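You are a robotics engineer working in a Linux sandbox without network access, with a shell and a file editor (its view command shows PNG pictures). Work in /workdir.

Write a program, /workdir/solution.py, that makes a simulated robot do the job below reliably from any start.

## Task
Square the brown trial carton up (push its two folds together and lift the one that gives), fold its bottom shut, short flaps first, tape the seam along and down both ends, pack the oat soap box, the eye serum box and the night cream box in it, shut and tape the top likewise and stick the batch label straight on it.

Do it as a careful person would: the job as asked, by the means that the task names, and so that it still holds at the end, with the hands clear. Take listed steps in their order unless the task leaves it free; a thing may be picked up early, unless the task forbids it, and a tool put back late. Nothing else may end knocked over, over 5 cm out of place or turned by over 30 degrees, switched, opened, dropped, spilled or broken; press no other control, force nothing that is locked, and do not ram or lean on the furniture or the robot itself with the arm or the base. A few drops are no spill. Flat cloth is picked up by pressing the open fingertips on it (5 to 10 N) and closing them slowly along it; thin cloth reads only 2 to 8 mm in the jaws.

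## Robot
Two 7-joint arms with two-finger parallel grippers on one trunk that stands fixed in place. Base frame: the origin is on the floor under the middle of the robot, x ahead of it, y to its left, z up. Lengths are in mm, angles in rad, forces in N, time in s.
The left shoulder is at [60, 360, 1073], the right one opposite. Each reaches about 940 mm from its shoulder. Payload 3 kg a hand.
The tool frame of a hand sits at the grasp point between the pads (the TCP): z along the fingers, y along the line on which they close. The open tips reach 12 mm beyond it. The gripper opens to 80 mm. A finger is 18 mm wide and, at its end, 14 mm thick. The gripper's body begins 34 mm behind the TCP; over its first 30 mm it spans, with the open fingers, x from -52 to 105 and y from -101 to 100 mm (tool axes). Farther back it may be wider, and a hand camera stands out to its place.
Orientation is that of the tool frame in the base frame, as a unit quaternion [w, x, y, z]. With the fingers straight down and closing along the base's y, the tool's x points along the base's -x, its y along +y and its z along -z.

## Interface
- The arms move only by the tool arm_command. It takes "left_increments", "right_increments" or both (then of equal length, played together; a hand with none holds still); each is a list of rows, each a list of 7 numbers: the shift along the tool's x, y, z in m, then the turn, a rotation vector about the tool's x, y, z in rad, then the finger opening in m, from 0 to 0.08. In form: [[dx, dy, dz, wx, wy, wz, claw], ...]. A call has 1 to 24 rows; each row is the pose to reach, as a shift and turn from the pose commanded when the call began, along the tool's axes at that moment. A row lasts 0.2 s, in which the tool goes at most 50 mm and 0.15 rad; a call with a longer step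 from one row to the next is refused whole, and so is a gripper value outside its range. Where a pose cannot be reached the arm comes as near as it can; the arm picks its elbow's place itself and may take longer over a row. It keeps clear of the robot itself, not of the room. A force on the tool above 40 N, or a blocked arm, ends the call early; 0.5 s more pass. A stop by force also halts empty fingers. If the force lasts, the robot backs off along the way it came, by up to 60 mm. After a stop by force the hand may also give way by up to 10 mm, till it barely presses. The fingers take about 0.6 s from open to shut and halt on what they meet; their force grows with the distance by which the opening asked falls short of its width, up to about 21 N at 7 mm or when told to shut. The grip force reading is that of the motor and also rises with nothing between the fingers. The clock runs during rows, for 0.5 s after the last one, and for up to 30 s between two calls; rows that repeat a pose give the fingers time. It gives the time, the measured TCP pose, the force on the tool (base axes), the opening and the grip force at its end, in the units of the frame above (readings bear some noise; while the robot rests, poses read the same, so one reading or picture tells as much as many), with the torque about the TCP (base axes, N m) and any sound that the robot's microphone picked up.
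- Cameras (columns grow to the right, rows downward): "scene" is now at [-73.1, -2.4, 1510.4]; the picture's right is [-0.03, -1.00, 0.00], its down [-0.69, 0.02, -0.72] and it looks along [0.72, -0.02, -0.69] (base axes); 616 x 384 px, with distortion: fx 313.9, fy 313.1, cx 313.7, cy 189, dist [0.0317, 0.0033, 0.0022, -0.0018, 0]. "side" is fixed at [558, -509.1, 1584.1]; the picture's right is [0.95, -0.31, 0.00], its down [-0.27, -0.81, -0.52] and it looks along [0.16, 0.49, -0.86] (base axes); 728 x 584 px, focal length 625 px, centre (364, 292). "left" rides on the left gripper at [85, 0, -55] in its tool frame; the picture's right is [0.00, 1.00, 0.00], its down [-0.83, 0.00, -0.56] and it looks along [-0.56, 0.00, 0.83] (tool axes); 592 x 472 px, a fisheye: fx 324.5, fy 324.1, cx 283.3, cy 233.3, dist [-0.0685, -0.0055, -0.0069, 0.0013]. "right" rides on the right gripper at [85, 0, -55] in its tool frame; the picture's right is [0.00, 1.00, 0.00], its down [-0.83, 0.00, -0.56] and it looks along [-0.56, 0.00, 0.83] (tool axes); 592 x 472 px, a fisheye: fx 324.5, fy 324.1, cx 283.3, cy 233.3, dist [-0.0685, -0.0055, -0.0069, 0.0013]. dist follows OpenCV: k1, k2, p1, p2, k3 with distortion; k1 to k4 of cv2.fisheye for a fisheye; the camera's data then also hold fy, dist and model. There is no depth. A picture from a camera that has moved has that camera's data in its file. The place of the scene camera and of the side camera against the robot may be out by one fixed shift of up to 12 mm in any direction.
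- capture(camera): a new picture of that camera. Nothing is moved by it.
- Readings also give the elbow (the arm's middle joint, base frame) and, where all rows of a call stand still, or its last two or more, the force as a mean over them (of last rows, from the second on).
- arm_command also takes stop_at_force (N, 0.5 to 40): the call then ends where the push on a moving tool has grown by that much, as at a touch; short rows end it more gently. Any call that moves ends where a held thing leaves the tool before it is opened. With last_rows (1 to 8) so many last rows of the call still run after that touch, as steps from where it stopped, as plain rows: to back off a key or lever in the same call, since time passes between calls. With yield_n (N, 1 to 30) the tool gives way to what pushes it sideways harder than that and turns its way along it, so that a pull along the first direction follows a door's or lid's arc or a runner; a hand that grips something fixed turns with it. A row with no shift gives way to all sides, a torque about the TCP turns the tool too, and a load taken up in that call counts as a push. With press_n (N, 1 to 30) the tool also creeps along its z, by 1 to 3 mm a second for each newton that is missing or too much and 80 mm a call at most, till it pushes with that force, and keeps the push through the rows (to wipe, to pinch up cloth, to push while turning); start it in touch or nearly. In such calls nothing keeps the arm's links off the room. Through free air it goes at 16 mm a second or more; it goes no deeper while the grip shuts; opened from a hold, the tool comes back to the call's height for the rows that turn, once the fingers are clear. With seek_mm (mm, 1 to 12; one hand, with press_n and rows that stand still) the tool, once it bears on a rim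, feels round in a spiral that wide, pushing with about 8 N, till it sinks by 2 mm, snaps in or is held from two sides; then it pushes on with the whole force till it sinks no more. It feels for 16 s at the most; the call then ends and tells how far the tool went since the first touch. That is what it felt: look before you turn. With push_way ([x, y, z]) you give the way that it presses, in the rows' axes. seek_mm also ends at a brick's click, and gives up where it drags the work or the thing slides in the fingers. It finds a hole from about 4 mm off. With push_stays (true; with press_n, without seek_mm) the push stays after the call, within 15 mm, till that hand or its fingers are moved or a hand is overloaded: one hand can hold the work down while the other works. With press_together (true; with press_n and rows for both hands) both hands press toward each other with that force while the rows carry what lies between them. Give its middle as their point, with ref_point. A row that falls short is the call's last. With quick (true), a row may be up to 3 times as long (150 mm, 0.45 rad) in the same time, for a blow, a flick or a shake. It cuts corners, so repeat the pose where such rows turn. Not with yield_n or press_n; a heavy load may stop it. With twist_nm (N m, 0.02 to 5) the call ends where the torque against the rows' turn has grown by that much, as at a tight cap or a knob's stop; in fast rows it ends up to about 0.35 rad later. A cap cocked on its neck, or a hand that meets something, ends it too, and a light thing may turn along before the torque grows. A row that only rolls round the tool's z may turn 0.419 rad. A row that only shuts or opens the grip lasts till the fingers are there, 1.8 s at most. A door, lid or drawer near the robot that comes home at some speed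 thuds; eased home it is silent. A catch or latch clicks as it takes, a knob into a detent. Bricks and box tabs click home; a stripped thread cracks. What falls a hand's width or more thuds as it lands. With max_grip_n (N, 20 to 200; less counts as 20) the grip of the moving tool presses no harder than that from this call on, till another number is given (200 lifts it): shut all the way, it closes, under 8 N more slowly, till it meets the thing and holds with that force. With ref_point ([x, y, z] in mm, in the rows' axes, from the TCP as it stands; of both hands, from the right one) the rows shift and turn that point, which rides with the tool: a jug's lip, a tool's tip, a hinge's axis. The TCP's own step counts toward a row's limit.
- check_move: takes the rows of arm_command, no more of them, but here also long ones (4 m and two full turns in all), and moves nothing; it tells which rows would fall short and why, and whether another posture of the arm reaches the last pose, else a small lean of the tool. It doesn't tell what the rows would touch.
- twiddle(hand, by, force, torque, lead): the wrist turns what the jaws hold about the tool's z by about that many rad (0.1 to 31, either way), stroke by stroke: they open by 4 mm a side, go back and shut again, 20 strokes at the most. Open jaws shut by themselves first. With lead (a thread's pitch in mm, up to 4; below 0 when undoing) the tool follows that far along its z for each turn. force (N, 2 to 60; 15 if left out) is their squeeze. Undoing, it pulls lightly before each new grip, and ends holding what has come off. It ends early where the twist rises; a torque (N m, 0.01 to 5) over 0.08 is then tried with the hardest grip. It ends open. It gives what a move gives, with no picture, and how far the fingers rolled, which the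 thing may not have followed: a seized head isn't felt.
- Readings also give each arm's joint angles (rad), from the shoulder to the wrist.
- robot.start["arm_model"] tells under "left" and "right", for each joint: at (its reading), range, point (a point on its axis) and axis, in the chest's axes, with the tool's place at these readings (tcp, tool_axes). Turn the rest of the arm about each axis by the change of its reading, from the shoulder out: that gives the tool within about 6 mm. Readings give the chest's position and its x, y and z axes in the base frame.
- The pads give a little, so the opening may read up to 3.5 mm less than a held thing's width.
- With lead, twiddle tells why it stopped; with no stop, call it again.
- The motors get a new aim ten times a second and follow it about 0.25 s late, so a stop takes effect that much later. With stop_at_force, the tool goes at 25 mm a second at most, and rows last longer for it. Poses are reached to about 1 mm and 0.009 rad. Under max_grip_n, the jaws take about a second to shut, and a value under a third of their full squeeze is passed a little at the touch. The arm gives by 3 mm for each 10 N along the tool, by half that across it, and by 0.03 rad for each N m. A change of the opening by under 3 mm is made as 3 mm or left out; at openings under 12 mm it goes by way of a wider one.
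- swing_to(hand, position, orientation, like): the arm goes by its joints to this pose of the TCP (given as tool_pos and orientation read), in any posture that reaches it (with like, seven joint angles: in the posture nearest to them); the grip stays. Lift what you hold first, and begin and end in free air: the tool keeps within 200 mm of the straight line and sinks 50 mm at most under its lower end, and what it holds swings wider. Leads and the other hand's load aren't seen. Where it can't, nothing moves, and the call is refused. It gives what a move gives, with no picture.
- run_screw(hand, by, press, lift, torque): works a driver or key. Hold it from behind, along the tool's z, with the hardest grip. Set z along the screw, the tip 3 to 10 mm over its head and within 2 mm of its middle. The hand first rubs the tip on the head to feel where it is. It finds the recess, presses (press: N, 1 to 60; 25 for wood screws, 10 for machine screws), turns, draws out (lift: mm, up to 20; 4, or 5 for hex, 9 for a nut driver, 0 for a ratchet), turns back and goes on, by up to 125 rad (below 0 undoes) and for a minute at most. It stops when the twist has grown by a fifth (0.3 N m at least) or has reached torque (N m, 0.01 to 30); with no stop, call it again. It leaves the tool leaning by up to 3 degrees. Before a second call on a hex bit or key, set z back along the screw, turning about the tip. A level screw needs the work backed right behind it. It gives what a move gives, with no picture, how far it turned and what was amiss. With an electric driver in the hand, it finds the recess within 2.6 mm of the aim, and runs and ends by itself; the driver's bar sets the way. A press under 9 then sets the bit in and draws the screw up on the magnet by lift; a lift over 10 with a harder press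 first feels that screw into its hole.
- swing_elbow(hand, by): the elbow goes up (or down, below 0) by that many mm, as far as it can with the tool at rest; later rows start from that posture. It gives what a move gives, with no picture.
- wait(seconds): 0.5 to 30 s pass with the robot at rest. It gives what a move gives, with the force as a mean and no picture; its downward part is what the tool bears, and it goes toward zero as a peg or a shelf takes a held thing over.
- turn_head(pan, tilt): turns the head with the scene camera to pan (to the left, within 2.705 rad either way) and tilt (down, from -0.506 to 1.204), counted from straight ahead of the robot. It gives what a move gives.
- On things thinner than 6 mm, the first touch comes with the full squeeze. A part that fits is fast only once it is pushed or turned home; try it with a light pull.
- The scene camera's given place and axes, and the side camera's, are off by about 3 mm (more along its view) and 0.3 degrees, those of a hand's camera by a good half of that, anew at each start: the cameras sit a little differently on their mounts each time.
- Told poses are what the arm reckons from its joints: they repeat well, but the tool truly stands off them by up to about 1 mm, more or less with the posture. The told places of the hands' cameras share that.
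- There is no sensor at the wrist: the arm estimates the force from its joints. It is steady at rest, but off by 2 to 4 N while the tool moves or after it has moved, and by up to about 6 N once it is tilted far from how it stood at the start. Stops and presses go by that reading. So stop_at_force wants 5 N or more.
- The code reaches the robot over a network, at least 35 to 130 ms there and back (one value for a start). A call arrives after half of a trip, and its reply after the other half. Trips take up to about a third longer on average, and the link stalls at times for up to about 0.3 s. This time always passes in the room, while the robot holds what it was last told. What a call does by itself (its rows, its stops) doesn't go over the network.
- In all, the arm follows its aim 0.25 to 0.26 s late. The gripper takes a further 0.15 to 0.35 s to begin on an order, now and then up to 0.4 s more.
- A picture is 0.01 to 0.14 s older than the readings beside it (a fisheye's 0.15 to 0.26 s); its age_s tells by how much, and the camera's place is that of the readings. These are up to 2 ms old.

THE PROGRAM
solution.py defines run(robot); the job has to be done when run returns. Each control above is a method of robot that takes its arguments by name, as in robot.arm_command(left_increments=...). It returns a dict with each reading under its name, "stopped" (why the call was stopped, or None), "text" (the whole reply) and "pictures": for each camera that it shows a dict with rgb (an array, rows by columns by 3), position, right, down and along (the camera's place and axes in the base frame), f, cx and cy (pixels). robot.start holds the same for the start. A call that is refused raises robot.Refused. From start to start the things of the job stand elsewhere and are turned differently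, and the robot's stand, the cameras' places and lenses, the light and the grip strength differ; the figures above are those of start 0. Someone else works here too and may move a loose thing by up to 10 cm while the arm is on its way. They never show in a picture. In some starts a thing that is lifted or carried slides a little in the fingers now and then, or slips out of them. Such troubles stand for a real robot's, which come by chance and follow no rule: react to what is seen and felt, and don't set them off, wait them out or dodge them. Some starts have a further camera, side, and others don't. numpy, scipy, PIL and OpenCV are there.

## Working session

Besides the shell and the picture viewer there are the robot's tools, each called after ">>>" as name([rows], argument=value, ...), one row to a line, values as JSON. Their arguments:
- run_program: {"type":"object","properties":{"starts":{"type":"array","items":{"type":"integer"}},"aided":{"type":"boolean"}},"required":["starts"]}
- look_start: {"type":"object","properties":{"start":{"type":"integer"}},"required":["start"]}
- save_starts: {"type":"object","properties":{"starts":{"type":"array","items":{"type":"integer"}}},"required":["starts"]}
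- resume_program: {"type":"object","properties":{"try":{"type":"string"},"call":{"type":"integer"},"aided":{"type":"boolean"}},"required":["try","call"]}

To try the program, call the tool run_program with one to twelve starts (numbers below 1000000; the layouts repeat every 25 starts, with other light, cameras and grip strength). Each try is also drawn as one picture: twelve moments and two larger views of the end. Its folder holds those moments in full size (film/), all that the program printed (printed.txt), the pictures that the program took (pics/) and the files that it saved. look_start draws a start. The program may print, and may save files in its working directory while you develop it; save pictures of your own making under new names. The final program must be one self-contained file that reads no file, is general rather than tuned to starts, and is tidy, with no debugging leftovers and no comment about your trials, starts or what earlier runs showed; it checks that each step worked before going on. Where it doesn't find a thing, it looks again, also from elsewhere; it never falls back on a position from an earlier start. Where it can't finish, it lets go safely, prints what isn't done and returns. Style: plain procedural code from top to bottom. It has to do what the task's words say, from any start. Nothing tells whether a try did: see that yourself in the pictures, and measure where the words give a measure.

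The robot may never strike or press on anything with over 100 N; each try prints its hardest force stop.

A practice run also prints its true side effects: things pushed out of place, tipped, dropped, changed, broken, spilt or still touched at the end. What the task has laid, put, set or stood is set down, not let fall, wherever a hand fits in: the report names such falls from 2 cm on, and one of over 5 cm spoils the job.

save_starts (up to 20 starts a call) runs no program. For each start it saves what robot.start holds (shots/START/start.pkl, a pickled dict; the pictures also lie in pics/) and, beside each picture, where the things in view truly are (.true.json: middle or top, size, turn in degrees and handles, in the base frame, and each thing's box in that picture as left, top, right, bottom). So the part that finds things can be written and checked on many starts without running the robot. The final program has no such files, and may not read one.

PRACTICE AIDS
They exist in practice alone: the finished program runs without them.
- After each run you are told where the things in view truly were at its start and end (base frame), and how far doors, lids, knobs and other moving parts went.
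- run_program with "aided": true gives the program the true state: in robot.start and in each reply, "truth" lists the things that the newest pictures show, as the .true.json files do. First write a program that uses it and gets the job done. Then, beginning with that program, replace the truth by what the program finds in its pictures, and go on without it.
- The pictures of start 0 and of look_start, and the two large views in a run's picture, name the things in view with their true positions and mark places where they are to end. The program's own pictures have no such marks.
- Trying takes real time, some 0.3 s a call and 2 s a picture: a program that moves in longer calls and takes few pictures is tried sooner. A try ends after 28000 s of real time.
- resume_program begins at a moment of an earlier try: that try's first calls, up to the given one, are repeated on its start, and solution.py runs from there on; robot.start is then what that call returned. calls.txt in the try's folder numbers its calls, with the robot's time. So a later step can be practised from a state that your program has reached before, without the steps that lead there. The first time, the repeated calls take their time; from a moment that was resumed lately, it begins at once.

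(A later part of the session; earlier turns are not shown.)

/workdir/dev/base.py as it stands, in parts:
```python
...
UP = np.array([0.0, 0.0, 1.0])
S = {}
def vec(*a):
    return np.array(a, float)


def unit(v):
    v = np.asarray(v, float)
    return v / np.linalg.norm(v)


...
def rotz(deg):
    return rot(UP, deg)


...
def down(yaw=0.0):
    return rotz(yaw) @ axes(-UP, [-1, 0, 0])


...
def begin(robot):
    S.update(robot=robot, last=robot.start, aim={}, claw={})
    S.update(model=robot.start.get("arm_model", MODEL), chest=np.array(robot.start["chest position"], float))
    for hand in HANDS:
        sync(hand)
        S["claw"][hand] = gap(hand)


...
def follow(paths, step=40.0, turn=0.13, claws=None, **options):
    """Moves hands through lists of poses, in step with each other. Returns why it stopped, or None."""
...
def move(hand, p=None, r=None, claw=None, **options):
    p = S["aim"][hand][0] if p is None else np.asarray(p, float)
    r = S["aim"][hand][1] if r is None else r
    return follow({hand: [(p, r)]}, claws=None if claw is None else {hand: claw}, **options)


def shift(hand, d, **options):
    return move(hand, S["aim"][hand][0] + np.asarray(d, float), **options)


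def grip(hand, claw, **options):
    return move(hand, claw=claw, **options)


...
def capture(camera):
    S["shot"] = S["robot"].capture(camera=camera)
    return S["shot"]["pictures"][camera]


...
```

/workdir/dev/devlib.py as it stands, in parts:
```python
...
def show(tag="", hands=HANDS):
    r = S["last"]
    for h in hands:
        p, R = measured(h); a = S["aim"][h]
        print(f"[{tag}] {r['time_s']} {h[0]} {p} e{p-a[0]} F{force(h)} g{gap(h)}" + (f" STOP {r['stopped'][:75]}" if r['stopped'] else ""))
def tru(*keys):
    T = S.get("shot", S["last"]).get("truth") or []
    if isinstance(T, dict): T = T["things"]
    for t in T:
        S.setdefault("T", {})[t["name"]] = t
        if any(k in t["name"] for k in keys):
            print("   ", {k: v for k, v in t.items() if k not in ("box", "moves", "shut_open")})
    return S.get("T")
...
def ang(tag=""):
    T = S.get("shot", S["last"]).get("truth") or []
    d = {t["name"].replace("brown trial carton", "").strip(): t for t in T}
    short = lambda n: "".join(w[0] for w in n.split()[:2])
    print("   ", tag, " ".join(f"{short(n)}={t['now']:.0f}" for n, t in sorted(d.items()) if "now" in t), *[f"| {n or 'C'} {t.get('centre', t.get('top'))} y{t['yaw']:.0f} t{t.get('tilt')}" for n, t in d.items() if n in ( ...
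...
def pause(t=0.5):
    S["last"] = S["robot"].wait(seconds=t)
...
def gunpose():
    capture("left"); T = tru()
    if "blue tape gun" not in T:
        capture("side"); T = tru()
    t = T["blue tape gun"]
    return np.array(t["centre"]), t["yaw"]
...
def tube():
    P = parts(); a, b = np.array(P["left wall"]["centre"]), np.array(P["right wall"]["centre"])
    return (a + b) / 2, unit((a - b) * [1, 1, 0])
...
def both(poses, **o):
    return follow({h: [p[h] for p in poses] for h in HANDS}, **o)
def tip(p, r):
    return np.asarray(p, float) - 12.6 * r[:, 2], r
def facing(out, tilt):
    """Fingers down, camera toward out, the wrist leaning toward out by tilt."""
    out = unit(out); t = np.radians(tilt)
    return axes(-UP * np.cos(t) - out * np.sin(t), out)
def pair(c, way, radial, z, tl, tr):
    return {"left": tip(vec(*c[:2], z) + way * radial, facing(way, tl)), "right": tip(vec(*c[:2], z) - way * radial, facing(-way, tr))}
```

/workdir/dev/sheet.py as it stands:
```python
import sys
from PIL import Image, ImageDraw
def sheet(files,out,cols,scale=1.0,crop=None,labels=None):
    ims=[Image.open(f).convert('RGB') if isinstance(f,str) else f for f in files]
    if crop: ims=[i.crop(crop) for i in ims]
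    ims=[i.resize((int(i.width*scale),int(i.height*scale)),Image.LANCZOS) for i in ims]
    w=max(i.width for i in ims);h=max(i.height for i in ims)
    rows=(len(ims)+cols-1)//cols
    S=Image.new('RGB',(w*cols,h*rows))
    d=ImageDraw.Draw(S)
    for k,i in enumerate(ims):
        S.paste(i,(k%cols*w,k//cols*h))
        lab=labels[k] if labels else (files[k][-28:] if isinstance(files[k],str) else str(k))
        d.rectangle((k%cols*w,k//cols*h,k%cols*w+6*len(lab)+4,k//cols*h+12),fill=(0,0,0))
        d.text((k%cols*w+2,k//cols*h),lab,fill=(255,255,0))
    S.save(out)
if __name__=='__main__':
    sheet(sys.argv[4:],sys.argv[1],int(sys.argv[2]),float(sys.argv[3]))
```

```bash
cd /workdir/dev; ls; cat mk.sh; cat base.py; cat devlib.py
```

```text
base.py
cam.py
devlib.py
e1.py
e2.py
e3.py
e4.py
e5.py
kin.py
mk.sh
offline.py
sheet.py
tools_truth.py
#!/bin/bash
cd /workdir/dev; cat base.py kin.py cam.py devlib.py "$@" > ../solution.py; python3 -m py_compile ../solution.py
import numpy as np
import cv2
from scipy.spatial.transform import Rotation

HANDS = ("left", "right")
UP = np.array([0.0, 0.0, 1.0])
S = {}


def vec(*a):
    return np.array(a, float)


def unit(v):
    v = np.asarray(v, float)
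    return v / np.linalg.norm(v)


def rot(axis, deg):
    return Rotation.from_rotvec(unit(axis) * np.radians(deg)).as_matrix()


def rotz(deg):
    return rot(UP, deg)


def axes(z, x):
    """Tool orientation with the fingers along z and the camera toward x."""
    z = unit(z)
    x = unit(np.asarray(x, float) - z * np.dot(x, z))
    return np.column_stack([x, np.cross(z, x), z])


def down(yaw=0.0):
    return rotz(yaw) @ axes(-UP, [-1, 0, 0])


def measured(hand):
    r = S["last"]
    w, x, y, z = r[hand + "_orientation"]
    return np.array(r[hand + "_tool_pos"], float), Rotation.from_quat([x, y, z, w]).as_matrix()


def force(hand):
    return np.array(S["last"][hand + "_wrist_force"], float)


def gap(hand):
    return S["last"][hand + "_finger_gap"]


def sync(hand):
    S["aim"][hand] = measured(hand)


def begin(robot):
    S.update(robot=robot, last=robot.start, aim={}, claw={})
    S.update(model=robot.start.get("arm_model", MODEL), chest=np.array(robot.start["chest position"], float))
    for hand in HANDS:
        sync(hand)
        S["claw"][hand] = gap(hand)


def blend(a, b, t):
    turn = Rotation.from_matrix(a[1].T @ b[1]).as_rotvec()
    return a[0] + (b[0] - a[0]) * t, a[1] @ Rotation.from_rotvec(turn * t).as_matrix()


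def follow(paths, step=40.0, turn=0.13, claws=None, **options):
    """Moves hands through lists of poses, in step with each other. Returns why it stopped, or None."""
    S["claw"].update(claws or {})
    count = max(len(p) for p in paths.values())
    dense = {h: [] for h in paths}
    at = {h: S["aim"][h] for h in paths}
    for k in range(count):
        goal = {h: paths[h][min(k, len(paths[h]) - 1)] for h in paths}
        n = 1
        for h in paths:
            far = np.linalg.norm(goal[h][0] - at[h][0]) / step
            round_ = Rotation.from_matrix(at[h][1].T @ goal[h][1]).magnitude() / turn
            n = max(n, int(np.ceil(max(far, round_) - 1e-6)))
        for h in paths:
            dense[h] += [blend(at[h], goal[h], (i + 1) / n) for i in range(n)]
        at = goal
    total = len(next(iter(dense.values())))
    for first in range(0, total, 24):
        rows = {}
        for h in paths:
            p0, r0 = S["aim"][h]
            rows[h + "_increments"] = [
                [*map(float, r0.T @ (p - p0) / 1000), *map(float, Rotation.from_matrix(r0.T @ r).as_rotvec()),
                 float(np.clip(S["claw"][h], 0, 80)) / 1000] for p, r in dense[h][first:first + 24]]
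        S["last"] = S["robot"].arm_command(**rows, **options)
        if S["last"]["stopped"]:
            for h in paths:
                sync(h)
            return S["last"]["stopped"]
        for h in paths:
            S["aim"][h] = dense[h][first:first + 24][-1]
        if "short" in S["last"]["text"] or "reach" in S["last"]["text"]:
            print("SHORT", [l for l in S["last"]["text"].split("\n") if "short" in l or "reach" in l])
            for h in paths:
                sync(h)
            return "short"
    return None


def move(hand, p=None, r=None, claw=None, **options):
    p = S["aim"][hand][0] if p is None else np.asarray(p, float)
    r = S["aim"][hand][1] if r is None else r
    return follow({hand: [(p, r)]}, claws=None if claw is None else {hand: claw}, **options)


def shift(hand, d, **options):
    return move(hand, S["aim"][hand][0] + np.asarray(d, float), **options)


def grip(hand, claw, **options):
    return move(hand, claw=claw, **options)


def swing(hand, p, r, like=None):
    x, y, z, w = Rotation.from_matrix(r).as_quat()
    extra = {} if like is None else {"like": [float(v) for v in like]}
    S["last"] = S["robot"].swing_to(hand=hand, position=[float(v) for v in p], orientation=[float(w), float(x), float(y), float(z)], **extra)
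    sync(hand)


def capture(camera):
    S["shot"] = S["robot"].capture(camera=camera)
    return S["shot"]["pictures"][camera]


def camera_pose(eye, target, top=UP):
    """Tool pose that puts a hand's camera at eye, looking at target, with the picture's top toward top."""
    along = unit(np.asarray(target, float) - eye)
    right = unit(np.cross(along, top))
    cam = np.column_stack([right, np.cross(along, right), along])
    r = cam @ np.array([[0, 1, 0], [-0.8274, 0, -0.5616], [-0.5616, 0, 0.8274]])
    return np.asarray(eye, float) - r @ vec(85, 0, -55), r


np.set_printoptions(precision=1, suppress=True, linewidth=200)
def show(tag="", hands=HANDS):
    r = S["last"]
    for h in hands:
        p, R = measured(h); a = S["aim"][h]
        print(f"[{tag}] {r['time_s']} {h[0]} {p} e{p-a[0]} F{force(h)} g{gap(h)}" + (f" STOP {r['stopped'][:75]}" if r['stopped'] else ""))
def tru(*keys):
    T = S.get("shot", S["last"]).get("truth") or []
    if isinstance(T, dict): T = T["things"]
    for t in T:
        S.setdefault("T", {})[t["name"]] = t
        if any(k in t["name"] for k in keys):
            print("   ", {k: v for k, v in t.items() if k not in ("box", "moves", "shut_open")})
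    return S.get("T")
MODEL = {'left': {'at': [0.09913, 0.17139, 0.04555, 2.05774, -0.00995, 0.91228, 0.15045], 'range': [[-2.86234, 2.86234], [-1.72788, 1.72788], [-2.86234, 2.86234], [0.10472, 3.03687], [-2.86234, 2.86234], [-0.57596, 3.12414], [-3.64774, 2.07694]], 'point': [[60.0, 360.0, 0.0], [60.0, 360.0, 0.0], [113.6, 354.7, 311.4], [194.0, 342.9, 297.3], [544.5, 290.8, 127.7], [544.5, 290.8, 127.7], [631.5, 277.6, 20.8]], 'axis': [[0.0, 0.0, -1.0], [0.0989, 0.9951, 0.0], [-0.1697, 0.0169, -0.9854], [0.1435, 0.9896, -0.0078], [-0.7823, 0.1182, 0.6116], [0.1495, 0.9888, 0.0001], [-0.0005, 0.0, 1.0]], 'slides': [False, False, False, False, False, False, False], 'tcp': [631.6, 277.6, -79.2], 'tool_axes': [[-1.0, -0.0005, -0.0005], [-0.0005, 1.0, 0.0], [0.0005, 0.0, -1.0]]}, 'right': {'at': [0.15516, -0.22881, 0.13003, 2.50961, 0.03962, 0.8601, 0.25656], 'range': [[-2.86234, 2.86234], [-1.72788, 1.72788], [-2.86234, 2.86234], [0.10472, 3.03687], [-2.86234, 2.86234], [-0.57596, 3.12414], [-3.64774, 2.07694]], 'point': [[60.0, -360.0, 0.0], [60.0, -360.0, 0.0], [-10.8, -371.1, 307.8], [66.3, -348.2, 326.3], [398.8, -257.6, 138.0], [398.8, -257.6, 138.0], [483.8, -235.3, 30.9]], 'axis': [[0.0, 0.0, 1.0], [-0.1546, 0.988, 0.0], [-0.224, -0.0351, 0.974], [-0.2781, 0.9601, -0.0294], [0.7326, 0.1922, -0.653], [-0.2533, 0.9674, 0.0006], [-0.0011, 0.0003, -1.0]], 'slides': [False, False, False, False, False, False, False], 'tcp': [483.7, -235.3, -69.1], 'tool_axes': [[-1.0, 0.0005, 0.0011], [0.0005, 1.0, 0.0003], [-0.0011, 0.0003, -1.0]]}}

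def ang(tag=""):
    T = S.get("shot", S["last"]).get("truth") or []
    d = {t["name"].replace("brown trial carton", "").strip(): t for t in T}
    short = lambda n: "".join(w[0] for w in n.split()[:2])
    print("   ", tag, " ".join(f"{short(n)}={t['now']:.0f}" for n, t in sorted(d.items()) if "now" in t), *[f"| {n or 'C'} {t.get('centre', t.get('top'))} y{t['yaw']:.0f} t{t.get('tilt')}" for n, t in d.items() if n in ("", "inside")])
def lean(az, tilt, roll=0.0):
    """Fingers tilted from straight down toward azimuth az; roll 0: camera on the upper side."""
    h = rotz(az) @ vec(1, 0, 0)
    z = h * np.sin(np.radians(tilt)) - UP * np.cos(np.radians(tilt))
    x = h * np.cos(np.radians(tilt)) + UP * np.sin(np.radians(tilt))
    return axes(z, x) @ rot(UP, roll)
def pause(t=0.5):
    S["last"] = S["robot"].wait(seconds=t)
def descend(hand, z, above=20, n=5):
    p = S["aim"][hand][0]
    move(hand, [p[0], p[1], z + above], step=20)
    return move(hand, [p[0], p[1], z - 10], stop_at_force=n)
def carton():
    T = tru(); t = T["brown trial carton inside"]; yaw = t["yaw"] + 90
    return np.array(t["top"]) + rotz(yaw) @ vec(45, 0, 0), yaw
def push_way(hand, d):
    return [float(v) for v in S["aim"][hand][1].T @ unit(d)]
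def tmove_box(name, to, yaw=0):
    for k in range(3):
        capture("side"); t = tru()[name]
        y = t["yaw"]; w = t["size"][1]
        y = (y + 45) % 90 - 45 if t["size"][0] == w else (y + 90) % 180 - 90
        c = np.array(t["centre"]); c[2] = 750
        move("right", c + [0, 0, 90], down(y), claw=80)
        move("right", c, step=15); grip("right", w - 6); show("grip", ["right"])
        shift("right", [0, 0, 60], step=15); show("lift", ["right"])
        if gap("right") > w - 5.5 and not S["last"]["stopped"]: break
    move("right", [to[0], to[1], 810], down(yaw)); move("right", [to[0], to[1], 750.5], step=10); grip("right", 80); shift("right", [0,0,120])
def gunpose():
    capture("left"); T = tru()
    if "blue tape gun" not in T:
        capture("side"); T = tru()
    t = T["blue tape gun"]
    return np.array(t["centre"]), t["yaw"]
ROLLER = vec(-188.5, -32.5, -16.4)
def gun_at(p, s, gamma):
    """Tool pose with the roller's middle at p, travel direction s, gun leaning by gamma toward s."""
    s = unit(s); g = np.radians(gamma)
    R = axes(np.cross(s, UP), s * np.sin(g) + UP * np.cos(g))
    return np.asarray(p, float) - R @ ROLLER, R
def roller():
    p, R = measured("left"); return p + R @ ROLLER
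def parts():
    for cam in ("side", "scene"):
        capture(cam); T = tru()
    return {n.replace("brown trial carton", "").strip(): t for n, t in T.items()}
def tube():
    P = parts(); a, b = np.array(P["left wall"]["centre"]), np.array(P["right wall"]["centre"])
    return (a + b) / 2, unit((a - b) * [1, 1, 0])
def clasp(middle, axis, roll, half):
    """Poses of both hands with their open fingertips on the two end walls."""
    e = rot(axis, roll) @ np.cross(axis, UP)
    d = np.cross(axis, e)
    a = np.radians(14) * np.clip(1.42 * np.cos(np.radians(roll)), -1, 1)
    out = {}
    for hand, side in (("left", 1), ("right", -1)):
        z = -side * axis * np.cos(a) + d * np.sin(a)
        r = axes(z, -d)
        out[hand] = (middle + side * axis * (half + 9 * abs(np.sin(a))) - 12.6 * z, r)
    return out
def both(poses, **o):
    return follow({h: [p[h] for p in poses] for h in HANDS}, **o)
def tip(p, r):
    return np.asarray(p, float) - 12.6 * r[:, 2], r
def facing(out, tilt):
    """Fingers down, camera toward out, the wrist leaning toward out by tilt."""
    out = unit(out); t = np.radians(tilt)
    return axes(-UP * np.cos(t) - out * np.sin(t), out)
def pair(c, way, radial, z, tl, tr):
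    return {"left": tip(vec(*c[:2], z) + way * radial, facing(way, tl)), "right": tip(vec(*c[:2], z) - way * radial, facing(-way, tr))}
```

```bash
cd /workdir/dev; cat e5.py; cat tools_truth.py; cat offline.py
```

```text
def run(robot):
    begin(robot)
    S["claw"].update(left=0, right=0)
    c, s = tube(); C = c * [1, 1, 0]; m = np.cross(UP, s); H = 907.5; h = 903.5
    at = lambda a, b, z: C + s * a + m * b + UP * z
    mid = unit(s + m)
    both([pair(C, s, 70, H + 100, -8, 8), pair(C, mid, 130, H + 100, 0, 0), pair(C, m, 150, H + 90, 10, -12)])
    both([pair(C, m, 152, H + 32, 10, -12)], step=15); show("out")
    both([pair(C, m, 100, H + 45, 15, 0), pair(C, m, 58, H + 42, 25, 5)], step=10); show("in"); capture("side"); ang()
    both([pair(C, m, 48, H + 25, 30, 8), pair(C, m, 46, H + 6, 30, 8)], step=8); show("down"); capture("side"); ang(); pause(3)
    both([pair(C, m, 50, H + 70, 30, 8), pair(C, m, 100, H + 130, 25, -5)]); capture("side"); ang("rel")
    move("left", [650, 420, 1080], down(0))
    c, s = tube(); C = c * [1, 1, 0]; m = np.cross(UP, s)
    hold = lambda z: tip(at(-80, 0, H + z), facing(-s, 0))
    follow({"right": [hold(130), hold(60)]}, claws={"right": 40})
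    follow({"right": [hold(-2)]}, step=8); show("hold", ["right"]); capture("side"); ang()
    g, yaw = gunpose(); print(g, yaw)
    u, v = rotz(yaw) @ vec(1, 0, 0), rotz(yaw) @ vec(0, 1, 0)
    p = g - 47 * u - 18 * v
    move("left", [p[0], p[1], 950], down(yaw), claw=50); move("left", [p[0], p[1], 775], step=15); grip("left", 0)
    shift("left", v * 40, step=6); grip("left", 40); move("left", [*(p + v * 40)[:2], 742.6], step=5); grip("left", 0); show("gun", ["left"])
    shift("left", [0, 0, 200], step=20); gunpose(); tru("gun"); show()
import json,glob,sys
def truth(s):
    T={}
    for f in sorted(glob.glob(f'/workdir/shots/{s}/pics/*.true.json')):
        for t in json.load(open(f))['things']:
            t=dict(t); t.pop('box',None); T.setdefault(t['name'],t)
    return T
if __name__=='__main__':
    for k,v in sorted(truth(sys.argv[1]).items()): print(v)
import pickle
exec(open('/workdir/dev/base.py').read()); exec(open('/workdir/dev/kin.py').read())
np.set_printoptions(precision=2, suppress=True, linewidth=200)
d=pickle.load(open('/workdir/shots/0/start.pkl','rb'))
S['model']=d['arm_model']; S['chest']=np.array(d['chest position']); S['last']=d
exec(open('/workdir/dev/cam.py').read())
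import json,glob
from PIL import Image, ImageDraw
from sheet import sheet
def load(path):
    path=path.replace('.png','')
    p=json.load(open(path+'.json'))
    for k in ('position','right','down','along','dist'):
        if k in p: p[k]=np.array(p[k],float)
    p['rgb']=np.array(Image.open(path+'.png').convert('RGB'))
    return p
def ortho(p,origin,U,V,ur,vr,res=0.4,tick=20):
    us=np.arange(ur[0],ur[1],res*np.sign(ur[1]-ur[0]));vs=np.arange(vr[0],vr[1],res*np.sign(vr[1]-vr[0]))
    im=Image.fromarray(sample(p,grid(origin,np.array(U,float),np.array(V,float),us,vs)))
    d=ImageDraw.Draw(im,'RGBA')
    for u in range(int(np.ceil(min(ur)/tick))*tick,int(max(ur)),tick):
        x=abs(u-ur[0])/res; d.line((x,0,x,im.height),fill=(0,255,0,60)); d.text((x+2,im.height-12),str(u),fill=(255,255,0))
    for v in range(int(np.ceil(min(vr)/tick))*tick,int(max(vr)),tick):
        y=abs(v-vr[0])/res; d.line((0,y,im.width,y),fill=(0,255,0,60)); d.text((0,y),str(v),fill=(255,255,0))
    return im
def pics(run,cam=''):
    return [x for x in sorted(glob.glob(f'/workdir/runs/{run}*/pics/*{cam}.png')) if '/000_' not in x]
```

```bash
cd /workdir; ls runs; cat dev/cam.py dev/kin.py; cat runs/031*/printed.txt; ls runs/031*/pics; ls start0/pics; cat runs/031*/calls.txt | tail -30
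```

```text
003_start0
004_start0
005_start0
006_start2
007_start2
008_start2
009_start2
010_start0
011_start0
012_start2
013_start2
014_start2
015_start2
016_start0
017_start0
018_start0
019_start0
020_start2
021_start2
022_start2
023_start2
024_start2
025_start2
026_start2
027_start2
028_start2
029_start2
030_start2
031_start2


def project(pic, points):
    """Pixel places (column, row) of points given in the base frame."""
    d = np.asarray(points, float) - pic["position"]
    x, y, z = d @ pic["right"], d @ pic["down"], d @ pic["along"]
    k = pic.get("dist", np.zeros(5))
    if pic.get("model") == "fisheye":
        r = np.maximum(np.hypot(x, y), 1e-9)
        a = np.minimum(np.arctan2(r, z), 1.45)
        scale = a * (1 + k[0] * a**2 + k[1] * a**4 + k[2] * a**6 + k[3] * a**8) / r
        u, v = x * scale, y * scale
    else:
        z = np.maximum(z, 1e-3)
        x, y = np.clip(x / z, -3, 3), np.clip(y / z, -3, 3)
        r2 = x * x + y * y
        scale = 1 + k[0] * r2 + k[1] * r2**2 + k[4] * r2**3
        u = x * scale + 2 * k[2] * x * y + k[3] * (r2 + 2 * x * x)
        v = y * scale + k[2] * (r2 + 2 * y * y) + 2 * k[3] * x * y
    return np.stack([pic["f"] * u + pic["cx"], pic.get("fy", pic["f"]) * v + pic["cy"]], -1)


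def rays(pic, pixels):
    """Unit directions, in the base frame, in which pixels look."""
    pixels = np.asarray(pixels, float)
    u, v = (pixels[..., 0] - pic["cx"]) / pic["f"], (pixels[..., 1] - pic["cy"]) / pic.get("fy", pic["f"])
    k = pic.get("dist", np.zeros(5))
    if pic.get("model") == "fisheye":
        r = np.maximum(np.hypot(u, v), 1e-9)
        a = r.copy()
        for _ in range(12):
            a = np.minimum(r / (1 + k[0] * a**2 + k[1] * a**4 + k[2] * a**6 + k[3] * a**8), 1.45)
        x, y, z = u / r * np.sin(a), v / r * np.sin(a), np.cos(a)
    else:
        x, y, z = u.copy(), v.copy(), np.ones_like(u)
        for _ in range(12):
            r2 = x * x + y * y
            scale = 1 + k[0] * r2 + k[1] * r2**2 + k[4] * r2**3
            x, y = ((u - 2 * k[2] * x * y - k[3] * (r2 + 2 * x * x)) / scale,
                    (v - k[2] * (r2 + 2 * y * y) - 2 * k[3] * x * y) / scale)
    d = x[..., None] * pic["right"] + y[..., None] * pic["down"] + z[..., None] * pic["along"]
    return d / np.linalg.norm(d, axis=-1, keepdims=True)


def on_plane(pic, pixels, point, normal=UP):
    """Where the lines of sight of pixels meet a plane."""
    d = rays(pic, pixels)
    return pic["position"] + d * (np.dot(np.asarray(point) - pic["position"], normal) / (d @ normal))[..., None]


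def sample(pic, points, image=None):
    """The picture's values at a grid of points in the base frame; zero outside it."""
    at = project(pic, points).astype(np.float32)
    return cv2.remap(pic["rgb"] if image is None else image, at[..., 0], at[..., 1], cv2.INTER_LINEAR)


def grid(origin, across, along, us, vs):
    """Points origin + u * across + v * along, with v growing by rows and u by columns."""
    return np.asarray(origin, float) + np.asarray(us)[None, :, None] * across + np.asarray(vs)[:, None, None] * along


def forward(hand, q):
    """Tool pose, joint points and joint axes of an arm at the joint angles q."""
    model = S["model"][hand]
    r, t = np.eye(3), S["chest"].copy()
    points, ways = [], []
    for at, point, way, angle in zip(model["at"], model["point"], model["axis"], q):
        points.append(r @ point + t)
        ways.append(r @ unit(way))
        k = ways[-1]
        cross = np.array([[0, -k[2], k[1]], [k[2], 0, -k[0]], [-k[1], k[0], 0]])
        turn = np.eye(3) + np.sin(angle - at) * cross + (1 - np.cos(angle - at)) * cross @ cross
        r, t = turn @ r, turn @ (t - points[-1]) + points[-1]
    return r @ model["tcp"] + t, r @ np.array(model["tool_axes"]).T, np.array(points), np.array(ways)


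def inverse(hand, p, r, q, rounds=60):
    """Joint angles near q that reach the pose clear of the joints' limits, or None."""
    low, high = np.array(S["model"][hand]["range"]).T + vec(0.08, -0.08)[:, None]
    low[3] = 0.62
    q = np.array(q, float)
    for k in range(rounds):
        here, turned, points, ways = forward(hand, q)
        miss = np.r_[(p - here) / 300, Rotation.from_matrix(r @ turned.T).as_rotvec()]
        if np.abs(miss).max() < 2e-3:
            return q
        jac = np.vstack([np.cross(ways, here - points).T / 300, ways.T])
        change = jac.T @ np.linalg.solve(jac @ jac.T + 1e-3 * np.eye(6), miss)
        stuck = ((q <= low) & (change < 0)) | ((q >= high) & (change > 0))
        if stuck.any():
            jac[:, stuck] = 0
            change = jac.T @ np.linalg.solve(jac @ jac.T + 1e-3 * np.eye(6), miss)
        q = np.clip(q + change / max(1.0, np.abs(change).max() / 0.3), low, high)
    return None


def joints(hand):
    return np.array(S["last"][hand + "_joint angles"], float)
[out] 369.8 l [611.5  98.7 951.6] e[ 0.2 -0.1 -0.3] F[-0.8 -0.8  0.8] g0.0
[out] 369.8 r [ 829.5 -113.   952.3] e[ 0.2 -0.6  0.5] F[-0.6 -0.7 -0.3] g0.0
[in] 372.6 l [676.6  35.8 961.5] e[0.1 0.2 0.6] F[-3.4  0.8  0.4] g0.0
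[in] 372.6 r [765.6 -50.2 963.6] e[ 1.2 -0.6  1.5] F[ 3.6 -4.5  4. ] g0.0
     bb=42 bt=0 bw=92 fb=19 ft=2 lb=92 lw=88 rb=102 rt=-0 rw=88 | C [678.0, 39.0, 856.0] y-134 t90 | inside [734.0, -14.0, 901.0] y-134 tNone
[down] 374.5 l [684.8  27.6 931.4] e[ 0.4 -0.3  7. ] F[ 0.8 -0.2 12.4] g0.0
[down] 374.5 r [755.  -40.3 929.2] e[-1.3  1.4  3.2] F[-1.   0.   4.3] g0.0
     bb=81 bt=4 bw=92 fb=53 ft=-1 lb=92 lw=88 rb=102 rt=-0 rw=88 | C [682.0, 36.0, 856.0] y-134 t90 | inside [737.0, -17.0, 901.0] y-134 tNone
    rel bb=45 bt=1 bw=93 fb=18 ft=-1 lb=92 lw=87 rb=102 rt=-0 rw=87 | C [683.0, 35.0, 856.0] y-134 t90 | inside [739.0, -18.0, 901.0] y-134 tNone
[hold] 388.3 r [683.6 -75.4 945.8] e[0. 0. 0.] F[-0.9 -1.1  3.4] g39.8 STOP stopped in row 8 (right hand): the force on the tool passed its limit at 48
     bb=72 bt=2 bw=93 fb=10 ft=0 lb=92 lw=87 rb=102 rt=-0 rw=87 | C [695.0, 23.0, 856.0] y-133 t90 | inside [751.0, -30.0, 901.0] y-133 tNone
Traceback (most recent call last):
  File "solution.py", line 348, in run
    g, yaw = gunpose(); print(g, yaw)
             ~~~~~~~^^
  File "solution.py", line 294, in gunpose
    t = T["blue tape gun"]
        ~^^^^^^^^^^^^^^^^^
KeyError: 'blue tape gun'
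245_side.json
245_side.png
246_side.json
246_side.png
247_scene.json
247_scene.png
251_side.json
251_side.png
253_side.json
253_side.png
256_side.json
256_side.png
258_side.json
258_side.png
259_scene.json
259_scene.png
262_side.json
262_side.png
263_left.json
263_left.png
264_side.json
264_side.png
000_left.json
000_left.png
000_right.json
000_right.png
000_scene.json
000_scene.png
000_side.json
000_side.png
185 349.8 s arm_command
186 352.4 s wait
187 352.5 s capture
188 354.5 s arm_command
189 354.5 s capture
190 355.3 s arm_command
191 358.7 s arm_command
192 361.3 s wait
193 361.3 s capture
194 363.5 s arm_command
195 363.6 s capture
196 363.7 s capture
197 363.8 s capture
198 368.4 s arm_command
199 369.8 s arm_command
200 372.6 s arm_command
201 372.7 s capture
202 374.5 s arm_command
203 374.6 s capture
204 378.2 s wait
205 379.7 s arm_command
206 379.8 s capture
207 382.1 s arm_command
208 382.2 s capture
209 382.3 s capture
210 385.9 s arm_command
211 388.3 s arm_command
212 388.3 s capture
213 388.4 s capture
214 388.5 s capture
```

View /workdir/start0/pics/000_side.png

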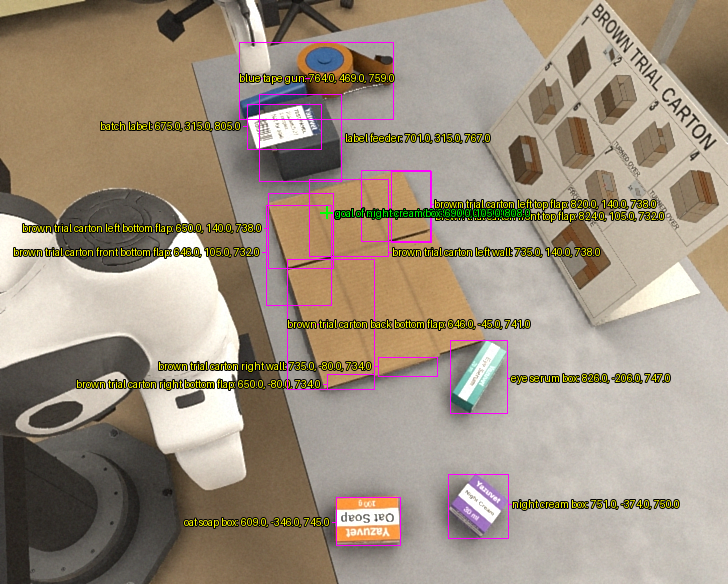

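View /workdir/start0/pics/000_scene.png

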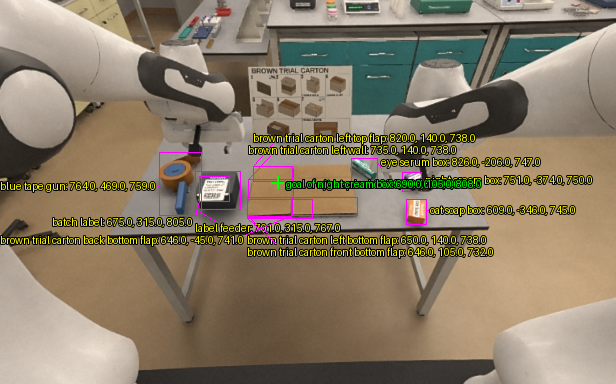

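```bash
cd /workdir/dev; python3 tools_truth.py 2 | grep -E "gun|feeder|label|card"; python3 - <<'E'
import re
s=open('devlib.py').read()
s=s.replace('''        capture("side"); T = tru()
    t = T["blue tape gun"]''','''        capture("side"); capture("scene"); T = tru()
    t = T["blue tape gun"]''')
open('devlib.py','w').write(s)
E
cat > e6.py <<'E'
def run(robot):
    begin(robot)
    S["claw"].update(left=0, right=0)
    c, s = tube(); C = c * [1, 1, 0]; m = np.cross(UP, s); H = 907.5; h = 903.5
    at = lambda a, b, z: C + s * a + m * b + UP * z
    mid = unit(s + m)
    both([pair(C, s, 70, H + 100, -8, 8), pair(C, mid, 130, H + 100, 0, 0), pair(C, m, 150, H + 90, -10, -10)])
    both([pair(C, m, 152, H + 32, -10, -10)], step=15); show("out")
    both([pair(C, m, 100, H + 45, 0, 0), pair(C, m, 58, H + 42, 10, 10)], step=10); show("in"); capture("side"); ang()
    both([pair(C, m, 48, H + 25, 12, 12), pair(C, m, 46, H + 1, 12, 12)], step=8); show("down"); capture("side"); ang(); pause(3)
    both([pair(C, m, 50, H + 70, 12, 12), pair(C, m, 100, H + 130, 10, -5)]); capture("side"); ang("rel")
    move("left", [650, 420, 1080], down(0))
    c, s = tube(); C = c * [1, 1, 0]; m = np.cross(UP, s)
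    hold = lambda z: tip(at(-80, 0, H + z), facing(-s, 0))
    follow({"right": [hold(130), hold(60)]}, claws={"right": 70})
    follow({"right": [hold(0)]}, step=8); show("hold", ["right"]); capture("side"); ang()
    g, yaw = gunpose(); print(g, yaw)
    u, v = rotz(yaw) @ vec(1, 0, 0), rotz(yaw) @ vec(0, 1, 0)
    p = g - 47 * u - 18 * v
    move("left", [p[0], p[1], 950], down(yaw), claw=50); move("left", [p[0], p[1], 775], step=15); grip("left", 0)
    shift("left", v * 40, step=6); grip("left", 40); move("left", [*(p + v * 40)[:2], 742.6], step=5); grip("left", 0); show("gun", ["left"])
    shift("left", [0, 0, 200], step=20); gunpose(); tru("gun"); show()
E
./mk.sh e6.py
```

```text
{'name': 'batch label', 'centre': [675.0, 315.0, 805.0], 'size': [76.0, 114.0, 0.0], 'yaw': -90.0, 'tilt': 0, 'foot_top_z': [804.0, 806.0]}
{'name': 'label feeder', 'centre': [701.0, 315.0, 767.0], 'size': [120.0, 118.0, 75.0], 'yaw': -90.0, 'tilt': 0, 'foot_top_z': [730.0, 805.0]}
```

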